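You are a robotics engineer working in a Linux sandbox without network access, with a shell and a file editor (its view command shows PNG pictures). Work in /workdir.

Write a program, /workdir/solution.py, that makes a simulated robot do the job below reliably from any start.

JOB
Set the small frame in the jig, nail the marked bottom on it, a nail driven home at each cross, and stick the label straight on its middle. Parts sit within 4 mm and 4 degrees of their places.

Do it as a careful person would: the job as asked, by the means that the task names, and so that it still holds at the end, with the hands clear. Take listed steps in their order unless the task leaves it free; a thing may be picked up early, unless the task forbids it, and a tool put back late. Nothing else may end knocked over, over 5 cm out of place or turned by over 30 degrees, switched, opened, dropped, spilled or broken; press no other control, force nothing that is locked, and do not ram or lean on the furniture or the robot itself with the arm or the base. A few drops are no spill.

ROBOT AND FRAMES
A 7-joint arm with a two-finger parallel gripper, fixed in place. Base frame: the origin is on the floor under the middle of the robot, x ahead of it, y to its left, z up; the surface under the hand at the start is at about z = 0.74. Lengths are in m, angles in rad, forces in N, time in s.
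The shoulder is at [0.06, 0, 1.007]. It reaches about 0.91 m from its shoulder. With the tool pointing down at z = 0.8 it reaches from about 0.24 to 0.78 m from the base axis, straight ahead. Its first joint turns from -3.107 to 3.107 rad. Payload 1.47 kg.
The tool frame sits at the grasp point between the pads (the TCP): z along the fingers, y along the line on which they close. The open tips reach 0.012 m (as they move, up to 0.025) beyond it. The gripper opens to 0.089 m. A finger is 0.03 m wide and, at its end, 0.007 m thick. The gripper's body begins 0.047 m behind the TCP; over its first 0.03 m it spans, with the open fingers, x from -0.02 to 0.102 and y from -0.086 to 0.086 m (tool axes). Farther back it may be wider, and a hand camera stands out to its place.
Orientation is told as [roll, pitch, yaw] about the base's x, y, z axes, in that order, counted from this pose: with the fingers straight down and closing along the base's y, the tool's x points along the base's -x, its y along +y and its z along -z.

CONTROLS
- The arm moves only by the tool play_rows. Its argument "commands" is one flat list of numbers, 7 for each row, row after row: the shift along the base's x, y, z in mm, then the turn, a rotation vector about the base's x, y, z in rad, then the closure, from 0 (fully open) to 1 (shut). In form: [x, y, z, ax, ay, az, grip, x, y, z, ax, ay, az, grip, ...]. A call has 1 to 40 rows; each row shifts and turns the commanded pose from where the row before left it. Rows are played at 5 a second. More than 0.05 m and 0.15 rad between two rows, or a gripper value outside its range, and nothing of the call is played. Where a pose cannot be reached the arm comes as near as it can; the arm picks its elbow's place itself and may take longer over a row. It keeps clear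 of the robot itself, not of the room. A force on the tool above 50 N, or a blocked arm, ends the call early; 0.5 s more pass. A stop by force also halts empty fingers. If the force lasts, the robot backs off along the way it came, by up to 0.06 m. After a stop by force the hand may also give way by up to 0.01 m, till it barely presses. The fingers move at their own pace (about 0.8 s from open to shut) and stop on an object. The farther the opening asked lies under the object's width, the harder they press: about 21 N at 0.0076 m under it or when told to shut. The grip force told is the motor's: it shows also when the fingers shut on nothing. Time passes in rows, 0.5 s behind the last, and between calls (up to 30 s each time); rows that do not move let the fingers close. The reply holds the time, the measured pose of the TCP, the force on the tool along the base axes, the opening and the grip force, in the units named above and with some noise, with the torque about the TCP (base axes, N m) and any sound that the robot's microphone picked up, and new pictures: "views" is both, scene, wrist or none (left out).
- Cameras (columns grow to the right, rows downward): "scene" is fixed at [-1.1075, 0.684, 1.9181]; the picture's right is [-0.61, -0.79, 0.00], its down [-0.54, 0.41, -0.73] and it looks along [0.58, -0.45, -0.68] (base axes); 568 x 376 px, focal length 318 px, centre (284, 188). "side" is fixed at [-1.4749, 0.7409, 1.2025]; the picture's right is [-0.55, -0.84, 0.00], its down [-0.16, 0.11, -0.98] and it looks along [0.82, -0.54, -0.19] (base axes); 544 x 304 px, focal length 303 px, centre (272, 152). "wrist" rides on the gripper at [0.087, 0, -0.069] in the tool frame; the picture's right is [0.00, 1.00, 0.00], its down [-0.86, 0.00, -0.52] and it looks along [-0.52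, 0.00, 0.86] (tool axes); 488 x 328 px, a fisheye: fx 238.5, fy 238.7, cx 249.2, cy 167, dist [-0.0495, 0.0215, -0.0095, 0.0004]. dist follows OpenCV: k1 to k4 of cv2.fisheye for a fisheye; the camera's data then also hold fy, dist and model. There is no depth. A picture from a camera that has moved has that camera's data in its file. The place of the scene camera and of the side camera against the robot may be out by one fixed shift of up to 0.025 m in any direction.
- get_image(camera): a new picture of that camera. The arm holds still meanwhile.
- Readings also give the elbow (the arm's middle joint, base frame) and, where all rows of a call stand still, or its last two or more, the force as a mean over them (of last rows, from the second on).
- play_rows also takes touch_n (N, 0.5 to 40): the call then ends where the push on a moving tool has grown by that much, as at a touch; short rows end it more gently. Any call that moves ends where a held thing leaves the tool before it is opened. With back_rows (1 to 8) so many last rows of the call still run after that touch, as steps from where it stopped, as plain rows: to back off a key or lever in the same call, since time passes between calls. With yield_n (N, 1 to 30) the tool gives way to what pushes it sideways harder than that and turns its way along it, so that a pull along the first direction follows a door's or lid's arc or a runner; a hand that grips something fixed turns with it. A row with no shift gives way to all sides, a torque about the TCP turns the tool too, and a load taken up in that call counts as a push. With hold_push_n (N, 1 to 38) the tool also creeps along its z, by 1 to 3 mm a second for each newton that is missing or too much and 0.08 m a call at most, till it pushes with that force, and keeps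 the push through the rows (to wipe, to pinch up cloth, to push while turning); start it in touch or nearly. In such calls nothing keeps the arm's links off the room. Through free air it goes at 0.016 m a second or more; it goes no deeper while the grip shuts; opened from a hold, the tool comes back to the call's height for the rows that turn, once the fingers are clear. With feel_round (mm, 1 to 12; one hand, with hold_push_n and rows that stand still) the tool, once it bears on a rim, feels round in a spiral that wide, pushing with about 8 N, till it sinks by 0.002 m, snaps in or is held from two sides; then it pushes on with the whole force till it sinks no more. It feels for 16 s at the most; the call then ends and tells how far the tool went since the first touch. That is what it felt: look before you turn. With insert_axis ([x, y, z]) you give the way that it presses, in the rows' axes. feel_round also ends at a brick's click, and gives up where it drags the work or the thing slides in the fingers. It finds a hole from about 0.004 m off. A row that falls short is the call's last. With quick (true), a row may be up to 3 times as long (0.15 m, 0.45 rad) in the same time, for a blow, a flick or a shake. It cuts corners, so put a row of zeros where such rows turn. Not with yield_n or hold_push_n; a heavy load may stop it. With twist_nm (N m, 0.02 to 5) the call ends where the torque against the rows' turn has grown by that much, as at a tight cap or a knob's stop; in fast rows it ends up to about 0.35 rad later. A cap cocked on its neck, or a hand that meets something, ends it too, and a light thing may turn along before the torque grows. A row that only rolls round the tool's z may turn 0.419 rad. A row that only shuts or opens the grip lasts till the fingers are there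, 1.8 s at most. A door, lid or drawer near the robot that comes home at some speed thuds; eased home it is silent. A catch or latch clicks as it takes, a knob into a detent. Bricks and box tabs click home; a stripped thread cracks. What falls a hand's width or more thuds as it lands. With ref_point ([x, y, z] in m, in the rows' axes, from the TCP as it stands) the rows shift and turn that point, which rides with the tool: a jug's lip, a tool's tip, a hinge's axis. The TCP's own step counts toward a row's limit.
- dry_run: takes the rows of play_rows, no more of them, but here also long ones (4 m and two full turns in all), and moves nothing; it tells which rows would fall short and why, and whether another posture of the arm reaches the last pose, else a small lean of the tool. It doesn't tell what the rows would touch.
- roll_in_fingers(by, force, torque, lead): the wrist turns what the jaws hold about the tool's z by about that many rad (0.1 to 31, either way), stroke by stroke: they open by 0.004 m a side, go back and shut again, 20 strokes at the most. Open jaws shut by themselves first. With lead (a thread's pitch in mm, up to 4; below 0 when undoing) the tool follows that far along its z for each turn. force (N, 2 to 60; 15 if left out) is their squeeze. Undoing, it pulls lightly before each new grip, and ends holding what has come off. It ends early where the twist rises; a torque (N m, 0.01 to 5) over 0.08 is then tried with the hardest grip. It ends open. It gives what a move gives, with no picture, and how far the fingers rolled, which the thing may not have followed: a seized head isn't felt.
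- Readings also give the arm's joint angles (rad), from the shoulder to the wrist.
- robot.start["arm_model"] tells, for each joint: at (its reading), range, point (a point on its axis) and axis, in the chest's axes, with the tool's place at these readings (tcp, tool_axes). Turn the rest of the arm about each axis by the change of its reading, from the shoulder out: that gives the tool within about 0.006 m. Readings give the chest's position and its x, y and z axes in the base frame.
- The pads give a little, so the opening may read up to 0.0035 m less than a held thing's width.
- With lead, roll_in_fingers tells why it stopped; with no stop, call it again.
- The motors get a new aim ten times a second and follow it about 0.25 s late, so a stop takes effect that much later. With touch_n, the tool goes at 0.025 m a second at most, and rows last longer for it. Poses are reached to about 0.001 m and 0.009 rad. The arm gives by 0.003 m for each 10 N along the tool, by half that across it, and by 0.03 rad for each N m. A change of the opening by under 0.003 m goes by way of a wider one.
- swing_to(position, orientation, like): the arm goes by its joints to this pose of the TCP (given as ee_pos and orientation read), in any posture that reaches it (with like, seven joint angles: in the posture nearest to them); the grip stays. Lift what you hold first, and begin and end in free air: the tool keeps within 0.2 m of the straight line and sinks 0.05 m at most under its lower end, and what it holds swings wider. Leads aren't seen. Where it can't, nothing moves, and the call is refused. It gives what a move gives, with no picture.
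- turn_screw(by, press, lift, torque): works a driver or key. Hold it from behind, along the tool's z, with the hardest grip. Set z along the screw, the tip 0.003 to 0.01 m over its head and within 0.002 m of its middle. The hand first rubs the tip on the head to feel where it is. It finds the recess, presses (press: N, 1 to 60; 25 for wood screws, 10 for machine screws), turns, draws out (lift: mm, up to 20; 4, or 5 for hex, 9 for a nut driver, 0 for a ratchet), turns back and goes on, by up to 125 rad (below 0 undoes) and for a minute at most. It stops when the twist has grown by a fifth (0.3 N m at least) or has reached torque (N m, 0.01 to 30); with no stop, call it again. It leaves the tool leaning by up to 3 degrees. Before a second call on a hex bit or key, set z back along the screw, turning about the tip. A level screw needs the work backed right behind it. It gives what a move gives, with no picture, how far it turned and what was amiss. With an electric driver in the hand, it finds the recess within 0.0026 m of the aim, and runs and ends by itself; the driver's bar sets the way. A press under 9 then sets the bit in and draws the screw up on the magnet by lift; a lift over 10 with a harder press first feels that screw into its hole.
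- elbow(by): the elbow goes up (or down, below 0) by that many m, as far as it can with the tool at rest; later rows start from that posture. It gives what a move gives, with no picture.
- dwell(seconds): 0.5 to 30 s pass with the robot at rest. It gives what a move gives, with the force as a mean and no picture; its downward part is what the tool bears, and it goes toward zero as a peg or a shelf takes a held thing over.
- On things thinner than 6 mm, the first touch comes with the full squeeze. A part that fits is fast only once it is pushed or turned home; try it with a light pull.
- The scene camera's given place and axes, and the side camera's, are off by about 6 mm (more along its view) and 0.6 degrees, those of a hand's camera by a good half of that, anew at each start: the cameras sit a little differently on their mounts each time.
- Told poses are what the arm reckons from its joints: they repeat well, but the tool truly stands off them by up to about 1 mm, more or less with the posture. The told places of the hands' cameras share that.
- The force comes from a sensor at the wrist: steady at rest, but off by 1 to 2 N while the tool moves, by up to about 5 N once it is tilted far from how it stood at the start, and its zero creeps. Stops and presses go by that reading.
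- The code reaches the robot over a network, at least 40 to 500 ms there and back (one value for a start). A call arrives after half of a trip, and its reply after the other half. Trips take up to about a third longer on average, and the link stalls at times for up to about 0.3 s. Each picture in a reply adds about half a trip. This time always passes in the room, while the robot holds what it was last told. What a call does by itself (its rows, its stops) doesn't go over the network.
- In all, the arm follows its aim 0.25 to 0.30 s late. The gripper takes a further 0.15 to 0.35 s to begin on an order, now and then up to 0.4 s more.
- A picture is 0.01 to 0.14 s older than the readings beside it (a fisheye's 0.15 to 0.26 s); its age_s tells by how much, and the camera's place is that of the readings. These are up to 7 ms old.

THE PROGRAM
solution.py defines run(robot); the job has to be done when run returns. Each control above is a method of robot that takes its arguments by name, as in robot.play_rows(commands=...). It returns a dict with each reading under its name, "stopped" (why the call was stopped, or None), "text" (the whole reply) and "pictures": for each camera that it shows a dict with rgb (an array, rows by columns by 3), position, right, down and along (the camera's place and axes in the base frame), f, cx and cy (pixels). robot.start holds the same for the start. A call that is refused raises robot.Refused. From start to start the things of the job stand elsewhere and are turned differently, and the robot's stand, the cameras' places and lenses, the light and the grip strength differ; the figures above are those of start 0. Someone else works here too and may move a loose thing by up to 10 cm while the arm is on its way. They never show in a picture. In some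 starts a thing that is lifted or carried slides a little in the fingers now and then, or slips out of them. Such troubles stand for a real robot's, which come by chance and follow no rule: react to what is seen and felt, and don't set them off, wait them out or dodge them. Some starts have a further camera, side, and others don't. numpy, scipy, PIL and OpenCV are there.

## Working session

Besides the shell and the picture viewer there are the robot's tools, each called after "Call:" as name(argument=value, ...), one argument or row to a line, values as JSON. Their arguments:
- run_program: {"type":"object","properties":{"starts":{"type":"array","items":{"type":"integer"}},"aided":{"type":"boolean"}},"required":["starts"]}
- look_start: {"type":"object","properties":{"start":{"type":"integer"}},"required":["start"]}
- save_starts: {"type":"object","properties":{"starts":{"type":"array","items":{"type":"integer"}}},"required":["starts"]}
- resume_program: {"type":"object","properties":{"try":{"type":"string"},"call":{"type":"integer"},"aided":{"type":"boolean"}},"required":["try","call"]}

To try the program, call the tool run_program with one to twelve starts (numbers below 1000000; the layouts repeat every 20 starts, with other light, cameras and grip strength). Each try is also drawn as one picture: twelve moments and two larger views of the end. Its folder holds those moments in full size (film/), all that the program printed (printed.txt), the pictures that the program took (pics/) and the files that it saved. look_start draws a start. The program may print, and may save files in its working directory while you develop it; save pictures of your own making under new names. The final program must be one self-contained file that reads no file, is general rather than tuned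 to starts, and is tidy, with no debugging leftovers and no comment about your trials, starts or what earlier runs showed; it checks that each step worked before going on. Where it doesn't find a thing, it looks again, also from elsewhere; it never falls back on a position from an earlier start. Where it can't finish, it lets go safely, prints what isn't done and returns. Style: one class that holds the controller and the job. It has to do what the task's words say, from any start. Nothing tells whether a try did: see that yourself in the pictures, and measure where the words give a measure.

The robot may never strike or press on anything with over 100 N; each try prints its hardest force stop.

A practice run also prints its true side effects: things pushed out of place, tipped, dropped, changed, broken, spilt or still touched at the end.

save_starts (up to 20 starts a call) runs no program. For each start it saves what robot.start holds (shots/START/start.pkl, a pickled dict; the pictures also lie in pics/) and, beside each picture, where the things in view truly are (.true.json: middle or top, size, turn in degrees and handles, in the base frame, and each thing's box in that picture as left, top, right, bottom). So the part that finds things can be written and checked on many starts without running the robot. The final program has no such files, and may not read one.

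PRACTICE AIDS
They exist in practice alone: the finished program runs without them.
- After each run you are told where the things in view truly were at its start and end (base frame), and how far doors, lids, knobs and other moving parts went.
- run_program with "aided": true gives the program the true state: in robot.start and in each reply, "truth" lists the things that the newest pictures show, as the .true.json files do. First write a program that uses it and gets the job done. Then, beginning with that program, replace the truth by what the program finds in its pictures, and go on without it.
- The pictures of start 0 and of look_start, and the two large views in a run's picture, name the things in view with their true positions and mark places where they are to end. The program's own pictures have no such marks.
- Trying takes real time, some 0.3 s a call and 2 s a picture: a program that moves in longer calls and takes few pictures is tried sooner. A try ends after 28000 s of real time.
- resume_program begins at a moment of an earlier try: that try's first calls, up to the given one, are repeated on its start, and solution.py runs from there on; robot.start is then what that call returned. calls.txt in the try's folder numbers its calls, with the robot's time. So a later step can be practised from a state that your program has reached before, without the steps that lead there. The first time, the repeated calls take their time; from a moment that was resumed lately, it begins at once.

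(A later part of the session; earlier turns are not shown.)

```bash
cd /workdir; cat src/d_parts.py; cat src/z_run.py
```

```text
    # The frame

    def is_seated(self, pose, height):
        """Whether a part lies square and level in the jig, with its top this high over the plate."""
        position, axes = relative(self.jig, pose)
        return (np.all(np.abs(position - [0, 0, height]) < [0.0025, 0.003, 0.003])
                and np.linalg.norm(turn_between(np.eye(3), axes)) < 0.025)

    def set_frame(self):
        frame = self.locate(FRAME)
        for aside in (0, 0, 0, 0.04, -0.04, 0, 0.04, -0.04):
            grip = self.take_frame(frame, aside)
            if grip is not None:
                self.lower_frame(grip)
            self.fingers(0.03)
            self.shift(-0.07 * self.aim[1][:, 2])
            self.fingers(0)
            frame = (self.locate(FRAME, at(self.tool(), y=-0.055)) if grip is None
                     else self.locate(FRAME, self.jig[0], JIG.height))
            if self.is_seated(frame, FRAME.height):
                return
        raise RuntimeError("the frame does not sit in the jig")

    def take_frame(self, frame, aside):
        """Carries the frame over the jig by its near wall. Returns its pose in the tool's, or None."""
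        self.fingers(0.034)
        position, axes = combine(frame, (np.array([aside, -0.055, FINGERTIP - 0.027]), pointing_down(0)))
        self.travel(position - 0.05 * axes[:, 2], axes)
        if not self.still_lies(FRAME, frame):
            return None
        if not self.move(position, step=0.005, touch_n=4, rest=2):
            return None
        self.fingers(0)
        if not 0.008 < self.opening() < 0.016:
            return None
        grip = relative(self.tool(), frame)
        above = self.carrying((at(self.jig, 0, -0.006, STOP_HEIGHT + 0.07), self.jig[1]), grip)
        lifted = np.r_[position[:2], max(above[0][2], position[2] + 0.04)]
        self.follow([(lifted, axes), (lifted, above[1]), above], step=0.022, rest=3)
        if self.opening() < 0.008:
            return None
        view = self.look()
        pose, _, _ = best([
            fit([view], FRAME, combine(self.tool(), (grip[0] + [0, 0, slid], grip[1])), "xyzuv", reaches)
            for slid in (0, 0.006, 0.012, 0.018) for reaches in (WIDE_REACHES, WIDE_REACHES[2:])])
        return relative(self.tool(), pose)

    @staticmethod
    def carrying(pose, grip):
        """The tool's pose that gives a held part this pose."""
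        axes = pose[1] @ grip[1].T
        return pose[0] - axes @ grip[0], axes

    def lower_frame(self, grip):
        """Dips one end between the stops, feels for the stop there, levels and lowers the frame."""
        along, away, _ = self.jig[1].T
        corner = np.array([FRAME.boxes[0][1], 0, -FRAME.height])
        grip = (at(grip, *corner), grip[1])
        start = at(self.jig, POCKET[0] - 0.005, -0.006, STOP_HEIGHT)
        tilted = self.jig[1] @ turn([0, 1, 0], 0.07)
        self.settle(*self.carrying((start + 0.008 * UP, tilted), grip))
        self.touch(-0.014 * UP, 3, 0.002)
        self.touch(0.009 * along, 1.5, 0.0005)
        corner = combine(self.tool(), grip)[0] - 0.001 * along
        self.aim = self.tool()
        self.move(*self.carrying((corner, self.jig[1]), grip), step=0.002)
        self.touch(-0.02 * UP, 4, 0.003)
        self.touch(0.012 * away, 3)
        self.shift(-0.001 * away)
        self.touch(-0.032 * UP, 5, 0.002)

    # The bottom

    def lay_bottom(self):
        bottom = self.locate(BOTTOM)
        for _ in range(3):
            laid = self.carry_bottom(bottom)
            self.stand_upright(self.outward(self.aim[0]))
            self.fingers(0)
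            bottom = (self.locate(BOTTOM, self.jig[0], 0.013) if laid
                      else self.locate(BOTTOM, bottom[0]))
            if np.linalg.norm(within(self.jig, bottom[0])[:2]) < 0.05:
                return self.square_bottom(bottom)
        raise RuntimeError("the bottom could not be brought to the jig")

    def carry_bottom(self, bottom):
        """Takes the bottom by its near edge and lets it down on the frame, far edge first."""
        width, thickness, depth = 2 * BOTTOM.boxes[0][3], -BOTTOM.boxes[0][4], 0.025

        def holding(edge, yaw, dip):
            axes = pointing_along(yaw, dip, 1)
            return edge + (depth - FINGERTIP) * axes[:, 2], axes

        yaw = heading(bottom[1][:, 1])
        joints = np.array([self.outward(bottom[0]) + 0.2, 0.1, 0.2, 2.1, -1.5, 0.8, 0.45])
        self.stand_upright(self.outward(bottom[0]))
        self.swing((at(bottom, 0, -0.13, 0.21), pointing_along(yaw, 0.5, 1)), joints)
        self.fingers(0.022)
        edge = at(bottom, 0, -width / 2, -thickness / 2)
        position, axes = holding(edge + 0.004 * UP, yaw, 0.3)
        self.move(position - 0.045 * level(yaw) + 0.08 * UP, axes, rest=2)
        if not self.still_lies(BOTTOM, bottom):
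            return False
        self.settle(position - 0.045 * level(yaw))
        if self.move(position, step=0.005, touch_n=3):
            self.move(*holding(edge + width * np.sin(0.13) * UP, yaw, 0.13), step=0.003)
            self.fingers(0)
        if not 0.003 < self.opening() < 0.01:
            self.fingers(0.022)
            self.move(position - 0.045 * level(yaw), step=0.01)
            self.shift(0.12 * UP)
            return False

        yaw, dip = heading(self.jig[1][:, 1]), 0.7
        rim = at(self.jig, 0, POCKET[1] - 0.024, FRAME.height)
        slope = pointing_along(yaw, dip, 1)
        near = rim - width * slope[:, 2] - thickness / 2 * slope[:, 1]
        self.shift(0.05 * UP, step=0.01)
        self.move(*holding(np.r_[self.aim[0][:2], near[2] + 0.035], yaw, dip), step=0.02)
        self.move(*holding(near + 0.03 * UP, yaw, dip), step=0.025, rest=2)
        if self.opening() < 0.003:
            return False
        self.touch(-0.04 * UP, 1.5, 0.002)
        self.let_down(yaw, dip, width)
        return True

    def let_down(self, yaw, dip, width):
        """With the far edge on the rim, lowers the near edge on the lower finger and draws it out."""
        axes = pointing_along(yaw, dip, 1)
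        under = -np.sin(dip) * level(yaw) - np.cos(dip) * UP
        start = self.tool()[0]
        self.aim = self.tool()

        def near_edge(angle):
            return width * (np.sin(angle) * UP - np.cos(angle) * level(yaw))

        opening = 0.034
        self.fingers(opening)
        base = start - near_edge(dip) - (opening - 0.006) / 2 * under
        self.follow([(base + near_edge(angle), axes) for angle in np.linspace(dip - 0.12, -0.03, 8)],
                    step=0.004)
        self.shift(-0.035 * level(yaw), step=0.005)
        self.shift(0.1 * UP)

    def square_bottom(self, bottom):
        """Pushes the bottom off an end stop and against the far stop, and feels that it lies flat."""
        along, away, _ = self.jig[1].T
        axes = pointing_down(heading(away))
        top = FRAME.height - BOTTOM.boxes[0][4]
        for _ in range(4):
            x, y, _ = within(self.jig, bottom[0])
            if abs(x) > 0.002:
                side = np.sign(x)
                self.travel(at(self.jig, x + side * 0.125, y, STOP_HEIGHT + 0.0015 + FINGERTIP), axes, 0.11)
                self.touch(-side * along * (abs(x) + 0.0125), 6, 0.002)
                self.shift(0.003 * side * along + 0.02 * UP)
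            self.travel(at(self.jig, 0, y - 0.088, top - 0.008 + FINGERTIP), axes, 0.11)
            self.touch((0.02 - y) * away, 5, 0.002)
            self.shift(-0.005 * away)
            heights = [self.feel_height(at(self.jig, x, 0, top), axes) for x in (-0.08, 0.08)]
            bottom = self.locate(BOTTOM, self.jig[0], 0.013)
            if self.is_seated(bottom, top) and np.ptp(heights) < 0.0018:
                self.bottom = (np.r_[bottom[0][:2], np.mean(heights)], turn(UP, heading(bottom[1][:, 0])))
                return
        raise RuntimeError("the bottom does not lie square on the frame")

    # The job

    def let_go(self):
        """Sets down what the fingers hold, and takes the hand up."""
        self.aim = self.tool()
        if self.opening() > 0.002 and self.reply["finger_force"] > 10:
            self.touch(-0.2 * UP, 3, 0.004)
        self.fingers(min(self.opening() + 0.02, FULL_OPENING))
        self.shift(0.1 * UP, step=0.02)

    def run(self):
        steps = [("find the jig", self.find_jig), ("set the frame in the jig", self.set_frame),
                 ("lay the bottom on it", self.lay_bottom), ("nail the bottom on", self.nail_bottom),
                 ("stick the label on", self.stick_label)]
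        for done, (_, step) in enumerate(steps):
            try:
                step()
            except (RuntimeError, self.robot.Refused) as reason:
                self.let_go()
                print(f"Stopped: {reason}. Not done: {', '.join(name for name, _ in steps[done:])}.")
                return
        print("The tray is nailed and labelled.")


def run(robot):
    TrayJob(robot).run()
```

```bash
cd /workdir; cat src/e_nails.py
```

```text
    # The nails

    def nail_bottom(self):
        """Stands a nail on each cross and then drives them all, until none is missing."""
        self.find_block()
        self.tidy_views = self.look_over_work()
        for _ in range(4):
            for cross in CROSSES:
                if cross not in self.nails:
                    self.stand_nail(cross)
            if "standing" in self.nails.values():
                self.drive_nails()
            if [self.nails.get(cross) for cross in CROSSES] == ["home"] * len(CROSSES):
                return
        raise RuntimeError("not every cross has a nail driven home")

    def stand_nail(self, cross):
        """Stands a nail on a cross: one from the block, or one that has fallen."""
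        for attempt in range(8):
            stray = self.fetch_stray_nail() if attempt or not self.holes else None
            if stray is None and not self.holes:
                return
            grip = stray or self.take_nail()
            if grip is not None and self.start_nail(at(self.bottom, *cross), grip):
                self.nails[cross] = "standing"
                if stray is None:
                    self.holes.pop(0)
                return

    def find_block(self):
        position, axes = self.locate(BLOCK)
        block = (np.r_[position[:2], self.bench + BLOCK.height], turn(UP, heading(axes[:, 0])))
        views = [self.look_at(at(block, z=0.01), 0.19, self.outward(block[0]) + side, 0.1)
                 for side in (1.2, -1.2)]
        self.block = fit(views, BLOCK, block, "xyzw", (3, 2, 1.5))[0]

    def upright(self):
        """The axes of a standing nail, and of the tool that presses on it."""
        return pointing_down(heading(self.jig[1][:, 0]))

    @staticmethod
    def nail_grip(head):
        """The pose of a held nail's point in the tool's, with its head at this place."""
        axes = turn([0, 1, 0], -NAIL_SLANT)
        return head + NAIL_LENGTH * axes[:, 2], axes

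    def holds_nail(self):
        return 0.0022 < self.opening() < 0.0045

    def take_nail(self):
        """Draws a nail from the next hole, or strikes that off as empty. Returns the grip, or None."""
        grip = self.nail_grip(np.array([-0.007, 0, FINGERTIP - 0.0127]))
        nail = (at(self.block, *self.holes[0], -HOLE_DEPTH), self.upright())
        position, axes = self.carrying(nail, grip)
        self.fingers(0.012)
        self.travel(position + 0.04 * UP, axes, height=0.125)
        if not self.still_lies(BLOCK, self.block):
            self.find_block()
            return None
        self.settle(position)
        self.fingers(0)
        if not self.holds_nail():
            self.holes.pop(0)
        self.shift(0.015 * UP, step=0.005, rest=2)
        return grip if self.holds_nail() else None

    def start_nail(self, cross, grip):
        """Presses the held nail into the wood. Tells whether a second pinch finds it standing."""
        reach = np.linalg.norm((cross - self.shoulder)[:2])
        bearing = turn(UP, np.clip(8 * (reach - 0.65), 0, 0.45)) @ self.jig[1]
        along, away, _ = bearing.T
        cross = cross - 0.001 * away
        axes = turn(along, -NAIL_LEAN) @ pointing_down(heading(along))
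        pose = self.carrying((cross + 0.012 * UP, axes), grip)
        self.travel(*pose, height=0.12)
        self.settle(*pose)
        self.unloaded = self.force()
        if not (self.holds_nail() and self.touch(-0.022 * UP)):
            return False
        gone = self.push_nail(cross, grip, along, away)
        self.fingers(0.008)
        self.shift(max(0.009 - gone, 0.004) * UP, step=0.002)
        self.fingers(0)
        if gone < 0.0065 and self.holds_nail():
            self.push_nail(cross, grip, along, away)
        stands = self.holds_nail()
        self.fingers(0.012)
        self.shift(0.04 * UP, step=0.01)
        return stands

    def push_nail(self, cross, grip, along, away):
        """Pushes till the fingers are near the wood, then eases off. Returns how far they went.

        A push to the side lays the shank against a pad, so that the nail slides less easily.
        """
        start = self.tool()[0][2]
        friction = NAIL_FRICTION * self.reply["finger_force"]
        for _ in range(70):
            position, axes = combine(self.tool(), grip)
            astray = position + axes[:, 2] * (cross - position)[2] / axes[2, 2] - cross
            clear = at(self.tool(), -0.015, 0, FINGERTIP)[2] - cross[2]
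            down = self.push()[2]
            if down > START_FORCE or clear < 0.002 or not self.holds_nail():
                break
            aside = np.clip(down + 1 - friction, min(NAIL_SHEAR * down, 4), 7)
            aside *= down > 4 and astray @ away < 0.0045
            self.bear((2.5 if down < 6.5 else 1.1) * UP - 0.8 * (aside + self.push() @ away) * away,
                      -0.5 * (astray @ along) * along)
        self.rest(6)
        for down in self.push()[2] * np.array([1, 0.6, 0.2]):
            self.bear(0.8 * (down * UP - self.push()))
        return start - self.tool()[0][2]

    # The hammer

    def find_hammer(self):
        along, away = (heading(axis) for axis in self.jig[1].T[:2])
        centre = np.r_[self.block[0][:2], self.bench + HAMMER.height]
        self.fingers(0)
        for attempt in range(3):
            if attempt:
                self.overview = self.survey()
            for place, _ in candidates(self.overview, HAMMER, centre, 0.3, along, 1 + attempt):
                views = [self.look_at(place, 0.2, away + side, pitch)
                         for side, pitch in ((0, 0.5), (-1.3, -0.3), (-1.3, 0.3))]
                hammer = search(views, HAMMER, place, 0.03, along, "xyw")
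                if hammer is not None:
                    return hammer
        raise RuntimeError("the hammer was not found")

    def holds_hammer(self):
        return 0.019 < self.opening() < 0.026

    def take_hammer(self):
        """Grips the hammer's head with the peen against the palm. Returns the tool's pose there."""
        for _ in range(3):
            position, axes = self.find_hammer()
            top = position + HAMMER.boxes[1][5] * UP
            self.fingers(0.045)
            self.travel(top + 0.035 * UP, pointing_down(heading(axes[:, 0])))
            if self.move(top - (PALM - 0.004) * UP, step=0.005, touch_n=3) and self.touch(-0.008 * UP, 2):
                self.aim = self.tool()
                self.fingers(0)
                if self.holds_hammer():
                    return self.tool()
                self.fingers(0.045)
            self.move(top + 0.05 * UP, step=0.02)
        raise RuntimeError("the hammer could not be gripped")

    def carry_hammer(self, position, axes):
        self.travel(position, axes, height=self.bottom[0][2] + NAIL_LENGTH + 0.075 - self.bench)
        if not self.holds_hammer():
            raise RuntimeError("the hammer slipped from the fingers")

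    def drive_nails(self):
        """Presses all standing nails home with the hammer's face, and puts the hammer back."""
        stand = self.take_hammer()
        self.shift(0.03 * UP, step=0.01)
        reach = stand[0][2] - self.bench
        try:
            pressed = {cross: self.press_on(at(self.bottom, *cross), reach, DRIVE_FORCE)
                       for cross, state in self.nails.items() if state == "standing"}
            _, wood = self.press_on(self.bottom[0], reach, 20)
        finally:
            self.carry_hammer(stand[0] + 0.035 * UP, stand[1])
            self.touch(-0.04 * UP, 3, 0.002)
            self.fingers(0.045)
            self.shift(0.09 * UP, step=0.02)
        for cross, (first, last) in pressed.items():
            if first - wood < 0.004:
                del self.nails[cross]
            elif last - wood < 0.0015:
                self.nails[cross] = "home"

    def press_on(self, point, reach, force):
        """Presses on what stands on a point until the hammer sinks no more.

        Returns the tool's heights when half of the force was first borne, and at the end.
        """
        start = point + (reach + NAIL_LENGTH + 0.02) * UP
        self.carry_hammer(start, self.upright())
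        self.unloaded = self.force()
        for depth, step in ((0.019, 0.002), (0.01, 0.0006), (0.022, 0.0015)):
            if self.touch(-depth * UP, step=step):
                break
        borne, pressed = [], []
        for step in range(90):
            push = self.push()
            more = min(force - push[2], 7 if push[2] > 14 else 4)
            free = self.bear(np.r_[-0.4 * push[:2] * (step > 5), more])
            height = self.tool()[0][2]
            if self.push()[2] > force / 2:
                borne.append(height)
            if self.push()[2] > force - 3 or not free:
                pressed.append(height)
            if len(pressed) > 3 and pressed[-4] - height < 0.00015:
                break
        self.move(np.r_[self.tool()[0][:2], start[2]], self.upright(), step=0.01)
        if not borne:
            raise RuntimeError("the hammer finds nothing to bear on")
        return borne[0], borne[-1]

    # A nail that has fallen

    def in_solid(self, points):
        """Which of the points lie in the bench, or in the jig, the parts or the hammer on it."""
        def box(top, x=0.004, y=0.004):
            u, v, z = within(self.jig, top)
            return u - x, u + x, v - y, v + y, -1, z

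        boxes = JIG.boxes + [box(at(self.jig, z=-JIG.height), 1, 1)]
        boxes += [box(at(self.hammer, z=0.05), 0.015, 0.015), box(at(self.hammer, 0.08, 0, 0.01), 0.07, 0.02)]
        boxes += [box(pose[0], *part.boxes[0][1:4:2])
                  for part, pose in ((BOTTOM, self.bottom), (BLOCK, self.block))]
        boxes += [box(at(self.block, *hole, NAIL_LENGTH - HOLE_DEPTH)) for hole in self.holes]
        boxes += [box(at(self.bottom, *cross, NAIL_LENGTH - 0.004))
                  for cross, state in self.nails.items() if state == "standing"]
        low, high = np.reshape(boxes, (-1, 3, 2)).T.swapaxes(1, 2)
        local = within(self.jig, np.array(points))[:, None]
        return ((low < local) & (local < high)).all(2).any(1)

    def across(self, point, direction):
        """The yaw for the camera, away from the robot, with the fingers closing across a direction."""
        return heading(direction * np.sign(direction @ level(self.outward(point) - 0.5)))

    def has_room(self, point, yaw, opening):
        """Whether the hand stays clear with its fingertips at a point and its camera toward yaw."""
        x, y, z = np.mgrid[-1:1:8j, -1:1:20j, 0.002:0.065:0.004].reshape(3, -1)
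        fingers = np.c_[0.0165 * x, y * (opening / 2 + 0.008 + 0.48 * z), z]
        body = np.mgrid[-0.02:0.105:0.007, -0.05:0.05:0.007, 0.07:0.07:1j].reshape(3, -1).T
        return not self.in_solid(point + np.vstack([fingers, body]) @ turn(UP, yaw).T).any()

    def look_over_work(self):
        """Pictures of all that the nails are carried over."""
        self.fingers(0)
        return [self.look_at(at(self.jig, x, 0, 0.02), 0.22, heading(self.jig[1][:, 1]), 0.2)
                for x in (0.25, 0.13, -0.02)]

    def stray_nails(self):
        """The poses of nails that have come to lie on a surface."""
        views = self.look_over_work()
        for view, before in zip(views, self.tidy_views):
            view.before = before

        def in_view(nail):
            eye = min((view.pose[0] for view in views), key=lambda eye: np.linalg.norm(eye - nail[0]))
            beside = [at(nail, 0, y) for y in (-0.003, 0.003)]
            return (self.in_solid(beside - 0.0025 * UP).all() and not self.in_solid(beside).all()
                    and not self.in_solid(np.linspace(nail[0], eye, 100)).any())

        levels = [(NAIL_ON_PALE, self.bottom[0], 0.13), (NAIL_ON_PALE, self.block[0], 0.07),
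                  (NAIL_ON_JIG, at(self.jig, z=STOP_HEIGHT), 0.14), (NAIL_ON_JIG, self.jig[0], 0.17)]
        levels += [(NAIL_ON_BENCH, at(self.jig, x, 0, -JIG.height), 0.17) for x in (0.2, -0.05)]
        return [lying_nail(views, model, nail) for model, centre, reach in levels
                for nail in candidates(views, model, centre + NAIL_RADIUS * UP, reach, 0, 12)
                if in_view(nail)]

    def fetch_stray_nail(self):
        """Finds a lying nail and takes it up point downward. Returns the grip on it, or None."""
        def misses(nail):
            return sum(np.linalg.norm(nail[0] - place) < 0.015 for place in self.missed)

        self.hammer = self.find_hammer()
        for _ in range(10):
            nails = [(nail[0], nail[1] @ turn(UP, np.pi * (misses(nail) % 3 == 1)))
                     for nail in self.stray_nails() if misses(nail) < 5]
            nails = [nail for nail in nails if self.lies_open(nail) or self.way_out(nail)]
            if not nails:
                break
            nail = min(nails, key=misses)
            try:
                if self.lies_open(nail):
                    grip = self.lift_by_head(nail)
                    grip = grip and self.regrip_at_edge(grip)
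                    if grip is not None:
                        return grip
                else:
                    self.drag_out(*self.way_out(nail))
            except RuntimeError:
                self.stand_upright(self.outward(nail[0]))
            self.missed.append(nail[0])
        return None

    def lies_open(self, nail, spots=(0.005,), opening=0.009):
        """Whether there is room to pinch a lying nail at these spots along it."""
        yaw = self.across(nail[0], nail[1][:, 0])
        return all(self.has_room(at(nail, x), yaw, opening) for x in spots)

    def way_out(self, nail):
        """A place and yaw for the fingertips, and a drag that frees the nail, or None.

        The tips draw it lengthwise from on top, or sweep it sideways from behind if there is room.
        """
        axis = nail[1][:, 0]
        compass = [self.jig[1] @ level(angle) for angle in np.arange(16) * np.pi / 8]
        drags = sorted(product(np.arange(0.02, 0.23, 0.015), [axis, -axis] + compass),
                       key=lambda drag: drag[0] * (3 - 2 * (drag[1] @ axis) ** 2))
        asides = sorted(np.linspace(-0.0135, 0.0135, 13), key=abs)
        for length, course in drags:
            goal = (nail[0] + length * course, nail[1])
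            if abs(within(self.jig, goal[0])[1]) > 0.13 or not self.lies_open(goal, (-0.007, 0.007), 0.015):
                continue
            ways = [(at(nail, 0.008), length), (nail[0] - 0.025 * course, length + 0.017)]
            if abs(course @ axis) < 0.9:
                ways.reverse()
            for (spot, far), aside, side in product(ways, asides, compass[:9:4]):
                path = spot + aside * side + np.linspace(0, far, 8)[:, None] * course
                if all(self.has_room(point, heading(side), 0) for point in path):
                    return path[0], heading(side), far * course
        return None

    def set_tips_down(self, point, yaw):
        """Rests the fingertips lightly where a nail lies. Tells whether they got there."""
        position = point + (FINGERTIP + 0.005) * UP
        self.travel(np.r_[point[:2], self.bench + 0.125], pointing_down(yaw))
        if not self.move(position, step=0.005, touch_n=4):
            return False
        self.settle(position)
        self.unloaded = self.force()
        self.touch(-0.01 * UP)
        for _ in range(3):
            self.bear((2.5 - self.push()[2]) * UP)
        return True

    def drag_out(self, start, yaw, drag):
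        """Slides a nail into the open with the shut fingertips."""
        if self.set_tips_down(start, yaw):
            self.shift(drag, step=0.003, hold_push_n=4)
            self.aim = self.tool()
            self.shift(0.01 * UP, step=0.003)

    def lift_by_head(self, nail):
        """Pinches a lying nail's head with the very tips of the fingers. Returns the grip, or None."""
        self.fingers(0.009)
        if not self.set_tips_down(at(nail, 0.005), self.across(nail[0], nail[1][:, 0])):
            return None
        self.fingers(0)
        grip = relative(self.tool(), (nail[0], pointing_down(heading(nail[1][:, 0]))))
        if self.holds_nail():
            self.shift(0.005 * UP, step=0.002, rest=3)
        if not self.holds_nail():
            self.fingers(0.009)
            self.shift(0.02 * UP)
            return None
        return grip

    def regrip_at_edge(self, grip):
        """Lays the nail with its head over an end stop's edge, grips it well and swings it down."""
        along, axes = self.jig[1][:, 0], self.upright()
        edge = np.r_[at(self.jig, JIG.boxes[3][1], 0.01)[:2], self.bottom[0][2] - 0.0023]
        head = edge + 0.007 * along + 0.001 * UP
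        position, holding = self.carrying((head - NAIL_LENGTH / 2 * along, axes), grip)
        self.travel(position + 0.008 * UP, holding, height=0.11)
        self.settle(position + 0.005 * UP)
        if not self.holds_nail():
            return None
        self.touch(-0.009 * UP)
        self.fingers(0.009)
        self.shift(0.008 * UP)

        held = np.array([-0.0095, 0, FINGERTIP - 0.012])

        def head_at(point, pitch):
            pitched = axes @ turn([0, 1, 0], pitch)
            return point - pitched @ held, pitched

        self.travel(*head_at(head + 0.025 * UP, 0), height=0.11)
        self.settle(*head_at(head + 0.015 * UP, 0))
        self.settle(*head_at(head, 0), step=0.005)
        self.fingers(0)
        self.shift(0.01 * UP, step=0.005)
        if not self.holds_nail():
            return None
        self.follow([head_at(edge + 0.025 * along + 0.035 * UP, 0.9),
                     head_at(edge + 0.025 * along + 0.015 * UP, 0.9)], step=0.01)
        self.follow([head_at(edge + 0.012 * along + 0.016 * UP, 0.7),
                     head_at(edge + 0.0013 * along + 0.016 * UP, NAIL_SLANT)], step=0.001, rest=2)
        self.shift(0.005 * along + 0.005 * UP)
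        return self.nail_grip(held) if self.holds_nail() else None
```

```bash
cd /workdir; cat src/b_geom.py; cat dev/rp.py dev/rp2.py dev/rp3.py; cat dev/ed.py; cat build.sh
```

```text
def turn(axis, angle=1.0):
    return Rotation.from_rotvec(np.asarray(axis) * angle).as_matrix()


def turn_between(start, end):
    return Rotation.from_matrix(end @ start.T).as_rotvec()


def heading(direction):
    return np.arctan2(direction[1], direction[0])


def level(yaw):
    """The level unit vector with this heading."""
    return np.array([np.cos(yaw), np.sin(yaw), 0.0])


def pointing_down(yaw, pitch=0.0):
    """Tool axes with the camera toward yaw and the fingers pitched from straight down that way."""
    return turn(UP, yaw + np.pi) @ turn([0, 1, 0], pitch) @ TOOL_DOWN


def pointing_along(yaw, dip, camera_side):
    """Tool axes with one finger over the other, pointing toward yaw and dipping by dip."""
    z = np.cos(dip) * level(yaw) - np.sin(dip) * UP
    x = camera_side * level(yaw + np.pi / 2)
    return np.array([x, np.cross(z, x), z]).T


def at(pose, x=0.0, y=0.0, z=0.0):
    """The point with these coordinates in a pose."""
    return pose[0] + pose[1] @ [x, y, z]


def within(pose, point):
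    """The coordinates of a point in a pose."""
    return (point - pose[0]) @ pose[1]


def combine(pose, local):
    """A pose that is given in another one."""
    return at(pose, *local[0]), pose[1] @ local[1]


def relative(pose, other):
    """The other pose as seen from the first."""
    return within(pose, other[0]), pose[1].T @ other[1]


def make_view(picture, opening, mount):
    """A wrist picture with its camera's model and a mask that leaves out the gripper."""
    left, _, right = np.linalg.svd(np.array([picture[k] for k in ("right", "down", "along")]).T)
    rgb = np.asarray(picture["rgb"], np.float32)
    view = SimpleNamespace(
        told=(np.array(picture["position"], float), left @ right), dist=np.array(picture["dist"]),
        focal=np.array([picture["f"], picture["fy"]]),
        centre=np.array([picture["cx"], picture["cy"]]) - 0.5,
        image=cv2.GaussianBlur(np.log(rgb + 12), (0, 0), 0.6), pose=(CAMERA_PLACE, CAMERA_AXES),
        before=None)
    view.free = np.zeros(rgb.shape[:2], np.uint8)
    cv2.circle(view.free, tuple(int(c) for c in view.centre), int(0.97 * view.focal[0]), 1, -1)
    view.free[:2] = view.free[int(view.centre[1] + 0.52 * view.focal[1]):] = 0
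    tip = 0.028 - 0.011 * (opening / FULL_OPENING) ** 2
    outline = [(-0.003, tip), (0.011, tip), (0.03, -0.015), (0.055, -0.05), (-0.008, -0.05)]
    for side in (1, -1):
        corners = [(x, side * (opening / 2 + y), z) for x in (-0.017, 0.017) for y, z in outline]
        cv2.fillConvexPoly(view.free, cv2.convexHull(project(view, corners).astype(np.int32)), 0)
    remount(view, mount)
    return view


def remount(view, mount):
    """Corrects the camera's told pose by a shift and a turn in its own axes."""
    view.pose = (at(view.told, *mount[:3]), view.told[1] @ turn(mount[3:]))


def project(view, points):
    local = within(view.pose, np.asarray(points))
    across = np.hypot(local[..., 0], local[..., 1]) + 1e-12
    angle = np.minimum(np.arctan2(across, local[..., 2]), 1.4)
    radius = angle * np.polyval([*view.dist[::-1], 1], angle ** 2)
    return local[..., :2] * (radius / across)[..., None] * view.focal + view.centre


def pick(image, pixels, method=cv2.INTER_CUBIC):
    pixels = pixels.astype(np.float32)
    return cv2.remap(image, pixels[..., 0], pixels[..., 1], method)


def top_view(views, pose, colour, reach, pitch):
    """How much of a colour lies on the plane of a pose, out to reach, and where any view shows it.

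    A view with an earlier one to go by gives only what has been added since.
    """
    steps = np.arange(-round(reach / pitch), round(reach / pitch) + 1) * pitch
    points = pose[0] + steps[None, :, None] * pose[1][:, 0] + steps[:, None, None] * pose[1][:, 1]
    total = weights = 0
    for view in views:
        pixels = project(view, points)
        amount = pick(view.image @ colour, pixels)
        if view.before is not None:
            earlier = pick(view.before.image @ colour, project(view.before, points))
            exposure = cv2.GaussianBlur(amount - earlier, (0, 0), 0.006 / pitch)
            earlier = cv2.GaussianBlur(earlier, (0, 0), 0.00075 / pitch)
            bound = cv2.dilate(earlier, np.ones((2 * int(0.0016 / pitch) + 1,) * 2))
            amount = np.maximum(amount - exposure - bound, 0)
        distance = np.linalg.norm(points - view.pose[0], axis=-1)
        weight = pick(view.free, pixels, cv2.INTER_NEAREST) / distance ** 8
        total, weights = total + amount * weight, weights + weight
    return total / (weights + 1e-12), weights > 0


def candidates(views, part, centre, reach, facing, count=4):
    """The level poses within reach of centre, at its height, where a part's marks show best."""
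    pitch = part.pitch * (2 if reach > 100 * part.pitch else 1)
    margin = round(np.abs(part.marks).max() / pitch) + 4
    layers = top_view(views, (centre, np.eye(3)), part.colour, reach + margin * pitch, pitch)
    layers = np.dstack(layers).astype(np.float32)
    size = len(layers)
    inner = size - 2 * margin
    steps = (np.arange(inner) - inner // 2) * pitch
    near = np.hypot(*np.meshgrid(steps, steps)) < reach
    peaks = []
    for yaw in facing + np.arange(-0.5, 0.5, 1 / 60) * np.pi:
        warp = cv2.getRotationMatrix2D((size // 2, size // 2), np.degrees(yaw), 1)
        sums = cv2.integral(cv2.warpAffine(layers, warp, (size, size)))

        def mean(rectangle):
            xs, ys = margin + np.sort(np.floor(np.reshape(rectangle, (2, 2)) / pitch + 1)).astype(int)
            corner = [sums[y:y + inner, x:x + inner] for y in ys for x in xs]
            value, count = np.moveaxis(corner[0] - corner[1] - corner[2] + corner[3], -1, 0)
            return np.where(count > 0.5 * np.ptp(xs) * np.ptp(ys), value / (count + 1e-6), np.nan)

        contrasts = np.array([mean(more) - mean(less) for more, less in part.marks])
        score = near * np.nan_to_num(np.minimum(contrasts, 2 * contrasts.min(0)).mean(0))
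        highest = (score > part.contrast) & (score == cv2.dilate(score, np.ones((15, 15))))
        peaks += [(score[row, column], centre + turn(UP, yaw) @ [steps[column], steps[row], 0], yaw)
                  for row, column in np.argwhere(highest)]
    poses = []
    for _, position, yaw in sorted(peaks, key=lambda peak: -peak[0]):
        if len(poses) < count and all(np.linalg.norm(position - pose[0]) > 25 * part.pitch for pose in poses):
            poses.append((position, turn(UP, yaw)))
    return poses


def edge_points(boxes):
    """Points along all edges of the boxes, and the direction of the edge at each."""
    points, directions = [], []
    for box in np.reshape(boxes, (-1, 3, 2)):
        for axis in range(3):
            count = int((box[axis, 1] - box[axis, 0]) / 0.003)
            spans = [np.unique(span) for span in box]
            spans[axis] = np.linspace(*box[axis], count + 2)[1:-1]
            points.append(np.stack(np.meshgrid(*spans), -1).reshape(-1, 3))
            directions.append(np.tile(np.eye(3)[axis], (len(points[-1]), 1)))
    return np.vstack(points), np.vstack(directions)


def in_sight(points, eye, boxes):
    rays = eye - points + 1e-9
    clear = np.ones(len(points), bool)
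    for box in np.reshape(boxes, (-1, 3, 2)):
        if np.ptp(box, axis=1).min() > 0:
            low, high = (box[:, 0] + 2e-4 - points) / rays, (box[:, 1] - 2e-4 - points) / rays
            clear &= np.maximum(np.minimum(low, high).max(1), 0) >= np.maximum(low, high).min(1)
    return clear


def find_edges(view, points, directions, reach):
    """For each model point: the pixel of the nearest strong edge, its normal and its strength."""
    pixels = project(view, points)
    along = project(view, points + 0.001 * directions) - pixels
    length = np.linalg.norm(along, axis=1)
    along /= length[:, None] + 1e-9
    normal = along[:, ::-1] * [1, -1]
    steps = np.arange(-reach - 0.5, reach + 0.51, 0.25)
    lines = pixels[:, None] + normal[:, None] * steps[None, :, None]
    profile = sum(pick(view.image, lines + k * along[:, None]) for k in (-1, 0, 1)) / 3
    slope, steps = np.linalg.norm(profile[:, 4:] - profile[:, :-4], axis=2), steps[2:-2]
    peak = np.argmax(slope * np.exp(-0.5 * (steps / reach) ** 2), axis=1)
    inside = np.clip(peak, 1, len(steps) - 2)
    before, top, after = (slope[np.arange(len(peak)), inside + k] for k in (-1, 0, 1))
    fraction = np.clip(0.5 * (before - after) / np.minimum(before + after - 2 * top, -1e-6), -1, 1)
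    usable = pick(view.free, lines, cv2.INTER_NEAREST).all(1) & (length > 0.25)
    edge = pixels + normal * (steps[inside] + 0.25 * fraction)[:, None]
    return edge, normal, np.where(peak == inside, top, 0), usable


def fit(views, part, pose, freedoms="xyw", reaches=(8, 5, 3, 2, 1.5), mount=None):
    """Fits a part's edges to the pictures. Freedoms: shifts x, y, z and turns u, v, w about them.

    Returns the pose, the share of the edges in sight that agree with it, and the camera's mount,
    which is fitted as well if one is given.
    """
    points, directions = edge_points(part.boxes)
    chosen = ["xyzuvw".index(freedom) for freedom in freedoms]

    def place(values):
        change = np.zeros(6)
        change[chosen] = values[:len(chosen)]
        if mount is not None:
            for view in views:
                remount(view, mount + values[len(chosen):])
        return at(pose, *change[:3]), pose[1] @ turn(change[3:])

    def misses(values):
        position, axes = place(values)
        return np.concatenate([
            ((project(view, position + model @ axes.T) - edge) * normal).sum(1)
            for view, model, edge, normal, _ in found])

    values = np.zeros(len(chosen) + (0 if mount is None else 6))
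    for reach in reaches:
        position, axes = place(values)
        found, expected = [], 0
        for view in views:
            edge, normal, strength, usable = find_edges(
                view, position + points @ axes.T, directions @ axes.T, reach)
            usable &= in_sight(points, within((position, axes), view.pose[0]), part.boxes)
            kept = usable & (strength > 0.05)
            found.append((view, points[kept], edge[kept], normal[kept], strength[kept]))
            expected += usable.sum()
        weights = np.minimum(np.concatenate([entry[-1] for entry in found]) / 0.25, 1)
        if len(weights) < 20:
            return pose, 0.0, mount
        values = least_squares(lambda v: np.r_[misses(v) * weights, 10 * v], values, loss="cauchy",
                               f_scale=0.2 * reach, x_scale=0.001, max_nfev=15).x
    share = (np.abs(misses(values)) < 0.8).sum() / expected
    return place(values), share, None if mount is None else mount + values[len(chosen):]


def best(fits):
    return max(fits, key=lambda found: found[1], default=(None, 0, None))


def search(views, part, centre, reach, facing, freedoms="xyw", least=0.45, tilts=()):
    """The pose of a part near centre, if at least that share of its edges bears it out.

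    Where no level pose fits well, the part is tried leaning to each side by these tilts.
    """
    poses = candidates(views, part, centre, reach, facing)
    pose, share, _ = best([fit(views, part, pose, freedoms) for pose in poses])
    if share < 0.75 and tilts:
        poses = poses[:2] + candidates(views, part, centre + 0.03 * UP, reach, facing, 2)
        pose, share, _ = best([
            fit(views, part, (position + 0.06 * tilt * UP, axes @ turn(level(side), tilt)),
                "xyzuvw", WIDE_REACHES)
            for position, axes in poses for tilt in tilts for side in np.arange(4) * np.pi / 2])
        least += 0.15
    return pose if share >= least else None


def lying_nail(views, model, rough):
    """The pose of a nail that lies about at this one, with x toward its wider end."""
    nail, = candidates(views, model, rough[0], 0.004, 0, 1) or [rough]
    marks = top_view(views, nail, model.colour, 0.02, 0.0005)[0]
    line, beside = (marks[rows].mean(0) - np.median(marks) for rows in ([39, 40, 41], [36, 37, 43, 44]))
    shift = np.argmax(np.convolve(line - 0.5 * np.median(line[25:55]), np.ones(49), "valid"))
    wider = beside[shift + 43:shift + 49].mean() > beside[shift:shift + 6].mean()
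    return at(nail, (shift - (17.5 if wider else 14.5)) * 0.0005), nail[1] @ turn(UP, 0 if wider else np.pi)
import json,glob,os,time,pickle,sys
exec(''.join(open(f'/workdir/src/{f}').read() for f in ('a_head.py','b_geom.py','c_motion.py','d_parts.py','e_nails.py')))
np.set_printoptions(precision=1,suppress=True,linewidth=170)
def ld(run,n,mount,opening=0):
    f=f'/workdir/runs/{run}/pics/{n:03d}_wrist'; p=json.load(open(f+'.json')); p['rgb']=cv2.imread(f+'.png')[...,::-1]; return make_view(p,opening,mount)
def nums(run): return sorted(int(os.path.basename(f).split('_')[0]) for f in glob.glob(f'/workdir/runs/{run}/pics/*_wrist.png'))
def setup(run,xy,yaw,tidy):
    job=TrayJob.__new__(TrayJob); N=nums(run); job.shoulder=np.array([0.06,0,1.007])
    job.jig,sh,job.mount=fit([ld(run,n,np.zeros(6)) for n in N[2:11]],JIG,(np.r_[xy,0.752],turn(UP,np.radians(yaw))),'xyzw',(10,8,6,4,3,2,1.5),np.zeros(6))
    job.bottom=(at(job.jig,0,0,0.052),job.jig[1]); job.block=(at(job.jig,0.2453,-0.025,0.018),job.jig[1]); job.hammer=(at(job.jig,0.209,-0.1495,0.036),job.jig[1])
    job.holes=[]; job.nails={}; job.tidy_views=[ld(run,n,job.mount) for n in tidy]; return job
if __name__=='__main__':
    run='101_start2010'; job=setup(run,(0.36,0.387),-45,(164,166,168)); rows=[]
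    for S in ((437,439,441),(921,923,925)):
        views=[ld(run,n,job.mount) for n in S]; row=[]
        for v,b in zip(views,job.tidy_views): v.before=b
        for c in ((0.15,-0.08),(-0.16,-0.07)):
            for col in (-WARM,-BRIGHT,BRIGHT):
                pose=(at(job.jig,*c,-0.012+NAIL_RADIUS),job.jig[1]); im=top_view(views,pose,col,0.05,0.0005)[0][::-1]
                m=SimpleNamespace(pitch=0.0005,colour=col,contrast=0.005,marks=NAIL_MARKS)
                row.append(np.clip(im*255/0.15,0,255).astype(np.uint8))
        rows.append(np.hstack(row))
    cv2.imwrite('/workdir/dev/o.png',cv2.resize(np.vstack(rows),None,fx=1.3,fy=1.3))
    s=pickle.load(open('/workdir/shots/0/start.pkl','rb')); job.model={k:np.array(v) for k,v in s['arm_model'].items()}; job.chest=np.array(s['chest position']); print(job.model['range'].T)
    for yaw in (-45,45,135):
        for q0 in ([0.8,0.5,0,1.5,0,1,0],[-2.2,-0.85,2.45,1.6,0.6,0.96,0.9]):
            pose=(np.array([0.478,0.464,0.835]),pointing_down(np.radians(yaw))); q=job.joints_for(pose,np.array(q0,float)); print(yaw,np.round(q,2).tolist(),np.linalg.norm(job.kinematics(q)[0][0]-pose[0]))
exec(open('/workdir/dev/rp.py').read().split("if __name__")[0])
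src=open('/workdir/src/b_geom.py').read().replace("poses.append((position, turn(UP, yaw)))","poses.append((position, turn(UP, yaw))); SC[tuple(position)]=_"); SC={}; exec(src)
run='101_start2010'; job=setup(run,(0.36,0.387),-45,(164,166,168))
for S in ((437,439,441),(462,464,467),(534,536,538),(921,923,925)):
    views=[ld(run,n,job.mount) for n in S]
    for v,b in zip(views,job.tidy_views): v.before=b
    for name,col in (('warm',-WARM),('mix',-WARM-0.5*BRIGHT),('mix1',-WARM-BRIGHT)):
        m=SimpleNamespace(pitch=0.0005,colour=col,contrast=0.008,marks=NAIL_MARKS); out=''
        for u in (0.2,-0.13)[:1+(S[0]>900)]:
            for n in candidates(views,m,at(job.jig,u,0,-0.012+NAIL_RADIUS),0.14,0,8):
                p=within(job.jig,n[0])*1e3
                if abs(p[0])>141 or abs(p[1])>97: out+=f" ({p[0]:.0f},{p[1]:.0f}){SC[tuple(n[0])]:.3f}"
        print(S[0],name,out[:150])
exec(open('/workdir/dev/rp.py').read().split("if __name__")[0])
def show(job,n):
    t=time.time(); o=job.lies_open(n); w=None if o else job.way_out(n)
    print('   ',within(job.jig,n[0])*1e3+[0,0,752],f'y{np.degrees(heading(job.jig[1].T@n[1][:,0])):.0f}',o,w and (within(job.jig,w[0])[:2]*1e3,round(np.degrees(w[1]-heading(job.jig[1][:,0]))),(w[2]@job.jig[1])[:2]*1e3),f'{time.time()-t:.1f}s')
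if __name__=='__main__':
  for run,xy,tidy,sets in (('101_start2010',(0.36,0.387),(164,166,168),((462,464,467),(921,923,925))),('101_start2007',(0.43,0.458),(152,154,156),((320,322,324),(1207,1209,1211)))):
    job=setup(run,xy,-45,tidy)
    for S in sets:
        job.look_over_work=lambda:[ld(run,n,job.mount) for n in S]; print(run,S)
        for n in job.stray_nails(): show(job,n)
def sub(f,a,b):
    s=open('/workdir/src/'+f).read(); assert s.count(a)==1,(f,a,s.count(a)); open('/workdir/src/'+f,'w').write(s.replace(a,b))
def between(f,a,b,new):
    s=open('/workdir/src/'+f).read(); assert s.count(a)==1,(f,a,s.count(a)); i=s.index(a); j=s.index(b,i) if b else len(s); open('/workdir/src/'+f,'w').write(s[:i]+new+s[j:])
# usage: build.sh [test file]
cd /workdir/src
if [ -z "$1" ]; then cat [a-h]_*.py z_run.py > ../solution.py; else cat [a-h]_*.py proxy.py $1 > ../solution.py; fi
python3 -m py_compile ../solution.py
python3 /workdir/dev/names.py
```

```bash
cd /workdir; cat src/f_label.py; ls; ls -d tries/* 2>/dev/null | tail -15
```

```text
    # The label

    def stick_label(self):
        self.stand_upright(self.outward(self.aim[0]))
        self.fingers(0)
        position, axes = self.locate(BOTTOM, self.jig[0], 0.013)
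        self.bottom = (np.r_[position[:2], self.bottom[0][2]], turn(UP, heading(axes[:, 0])))
        label = None
        for _ in range(4):
            label = self.find_label(label)
            side = self.peel_label(label)
            if side is not None:
                self.lay_label(side)
                self.release_label()
                self.press_label()
                return self.check_label()
        raise RuntimeError("the label does not come off the feeder")

    def find_label(self, last):
        self.stand_upright(self.outward(self.aim[0]))
        self.fingers(0)
        rough = last or self.spot(self.overview, LABEL, self.jig[0], 0.55)
        position, axes = self.locate(LABEL, rough and rough[0])
        return np.r_[position[:2], self.bench + LABEL.height], turn(UP, heading(axes[:, 0]))

    @staticmethod
    def pinching(label, dip, side, fold=0.0, gap=0.007):
        """The tool's pose with the label's near third between the fingertips.

        The rest of the label is folded up about its far edge by this angle.
        """
        axes = pointing_along(heading(label[1][:, 1]), dip, side)
        crease = at(label, 0, 0.03 - 0.04 * np.cos(fold), 0.04 * np.sin(fold) - 0.0005)
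        return crease - (FINGERTIP + gap) * axes[:, 2], axes

    def peel_label(self, label):
        """Bends up the label's free end and pulls steadily. Returns the camera's side, or None."""
        away = label[1][:, 1]
        side = -1 if np.sin(heading(away) - self.outward(label[0])) > 0 else 1
        self.fingers(0.026)
        position, axes = self.pinching(label, PEEL_DIP, side)
        self.travel(position - 0.03 * away + 0.05 * UP, axes, height=0.18)
        self.unloaded = self.force()
        if not self.still_lies(LABEL, label):
            return None
        position, axes = self.pinching(label, 0.55, side)
        self.move(position - 0.03 * away + 0.04 * UP, axes, step=0.02)
        self.settle(position - 0.03 * away)
        if self.move(position, step=0.005, touch_n=3):
            self.settle(position)
            self.fingers(0)
        if self.holds_label():
            self.follow([self.pinching(label, dip, side) for dip in np.linspace(0.7, PEEL_DIP, 4)],
                        step=0.005, rest=3)
            start, axes = self.tool()
            for _ in range(80):
                if not self.holds_label() or np.linalg.norm(self.tool()[0] - start) > 0.006:
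                    break
                missing = PEEL_FORCE - self.push() @ axes[:, 2]
                self.shift(-axes[:, 2] * np.clip(missing / 3500, -0.0008, 0.0008), rest=4)
            else:
                self.fingers(0.026)
        if not self.holds_label():
            self.fingers(0.026)
        self.shift(0.04 * UP - 0.03 * away, step=0.01, rest=2)
        return side if self.holds_label() else None

    def holds_label(self):
        return 0.00015 < self.opening() < 0.001

    def lay_label(self, side):
        """Sets the label's far edge on the bottom, and lets it down as far as the crease."""
        def holding(dip, fold):
            return self.pinching(self.bottom, dip, side, fold, PEELED_GAP)

        position, axes = holding(PEEL_DIP, PEEL_DIP)
        self.travel(position + 0.01 * UP, axes, height=0.185)
        self.settle(position + 0.006 * UP)
        if not self.holds_label():
            raise RuntimeError("the label fell from the fingers")
        self.unloaded = self.force()
        folds = [holding(PEEL_DIP, fold) for fold in np.linspace(PEEL_DIP, 0, 6)]
        self.follow(folds + [holding(dip, 0) for dip in np.linspace(PEEL_DIP, PRESS_DIP, 6)],
                    step=0.003, rest=3)

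    def release_label(self):
        """Presses the laid part on with the far finger, and then draws the near one off the glue."""
        away = self.bottom[1][:, 1]
        self.fingers(0.012)
        self.shift(0.0055 * (np.sin(PRESS_DIP) * away + np.cos(PRESS_DIP) * UP), step=0.002, rest=2)
        self.touch(-0.008 * UP, 2)
        position, axes = self.aim
        for _ in range(3):
            self.bear((12 - self.push()[2]) * UP)
        self.move(position + 0.005 * UP, axes, step=0.004)
        self.fingers(0.026)
        self.shift(-0.04 * away, step=0.003)

    def press_label(self):
        """Presses each part of the label down with the fingertips."""
        self.travel(at(self.bottom, z=FINGERTIP + 0.012), self.upright(), height=0.1)
        self.fingers(0)
        self.unloaded = self.force()
        for x in (0, 0.024, -0.024):
            for y in (0.02, 0, -0.02):
                above = at(self.bottom, x, y, FINGERTIP + 0.005)
                self.move(above, step=0.01, rest=1)
                self.bear(14 * UP, -0.005 * UP)
                self.rest(2)
                self.move(above, self.upright(), step=0.005)

    def check_label(self):
        across = self.bottom[1][:, 0]
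        views = [self.look_down_on(self.bottom[0] + side * across, 0.22) for side in (0.04, -0.04)]
        warmth = top_view(views, fit(views, BOTTOM, self.bottom)[0], WARM, 0.05, 0.0005)[0]
        paper = warmth < (np.median(warmth[:, :10]) + np.median(warmth[80:120, 80:120])) / 2
        outlines, _ = cv2.findContours(paper.astype(np.uint8), cv2.RETR_EXTERNAL, cv2.CHAIN_APPROX_NONE)
        middle, size, angle = cv2.minAreaRect(max(outlines, key=cv2.contourArea))
        if (np.linalg.norm(np.subtract(middle, 100)) * 0.0005 > 0.004 or abs((angle + 45) % 90 - 45) > 4
                or abs(np.prod(size) * 0.0005 ** 2 - 0.07 * 0.06) > 0.0005):
            raise RuntimeError("the label does not sit straight on the middle")
__pycache__
build.sh
dev
pics
runs
shots
solution.py
src
src_092
src_096
src_fingertip
start0
```

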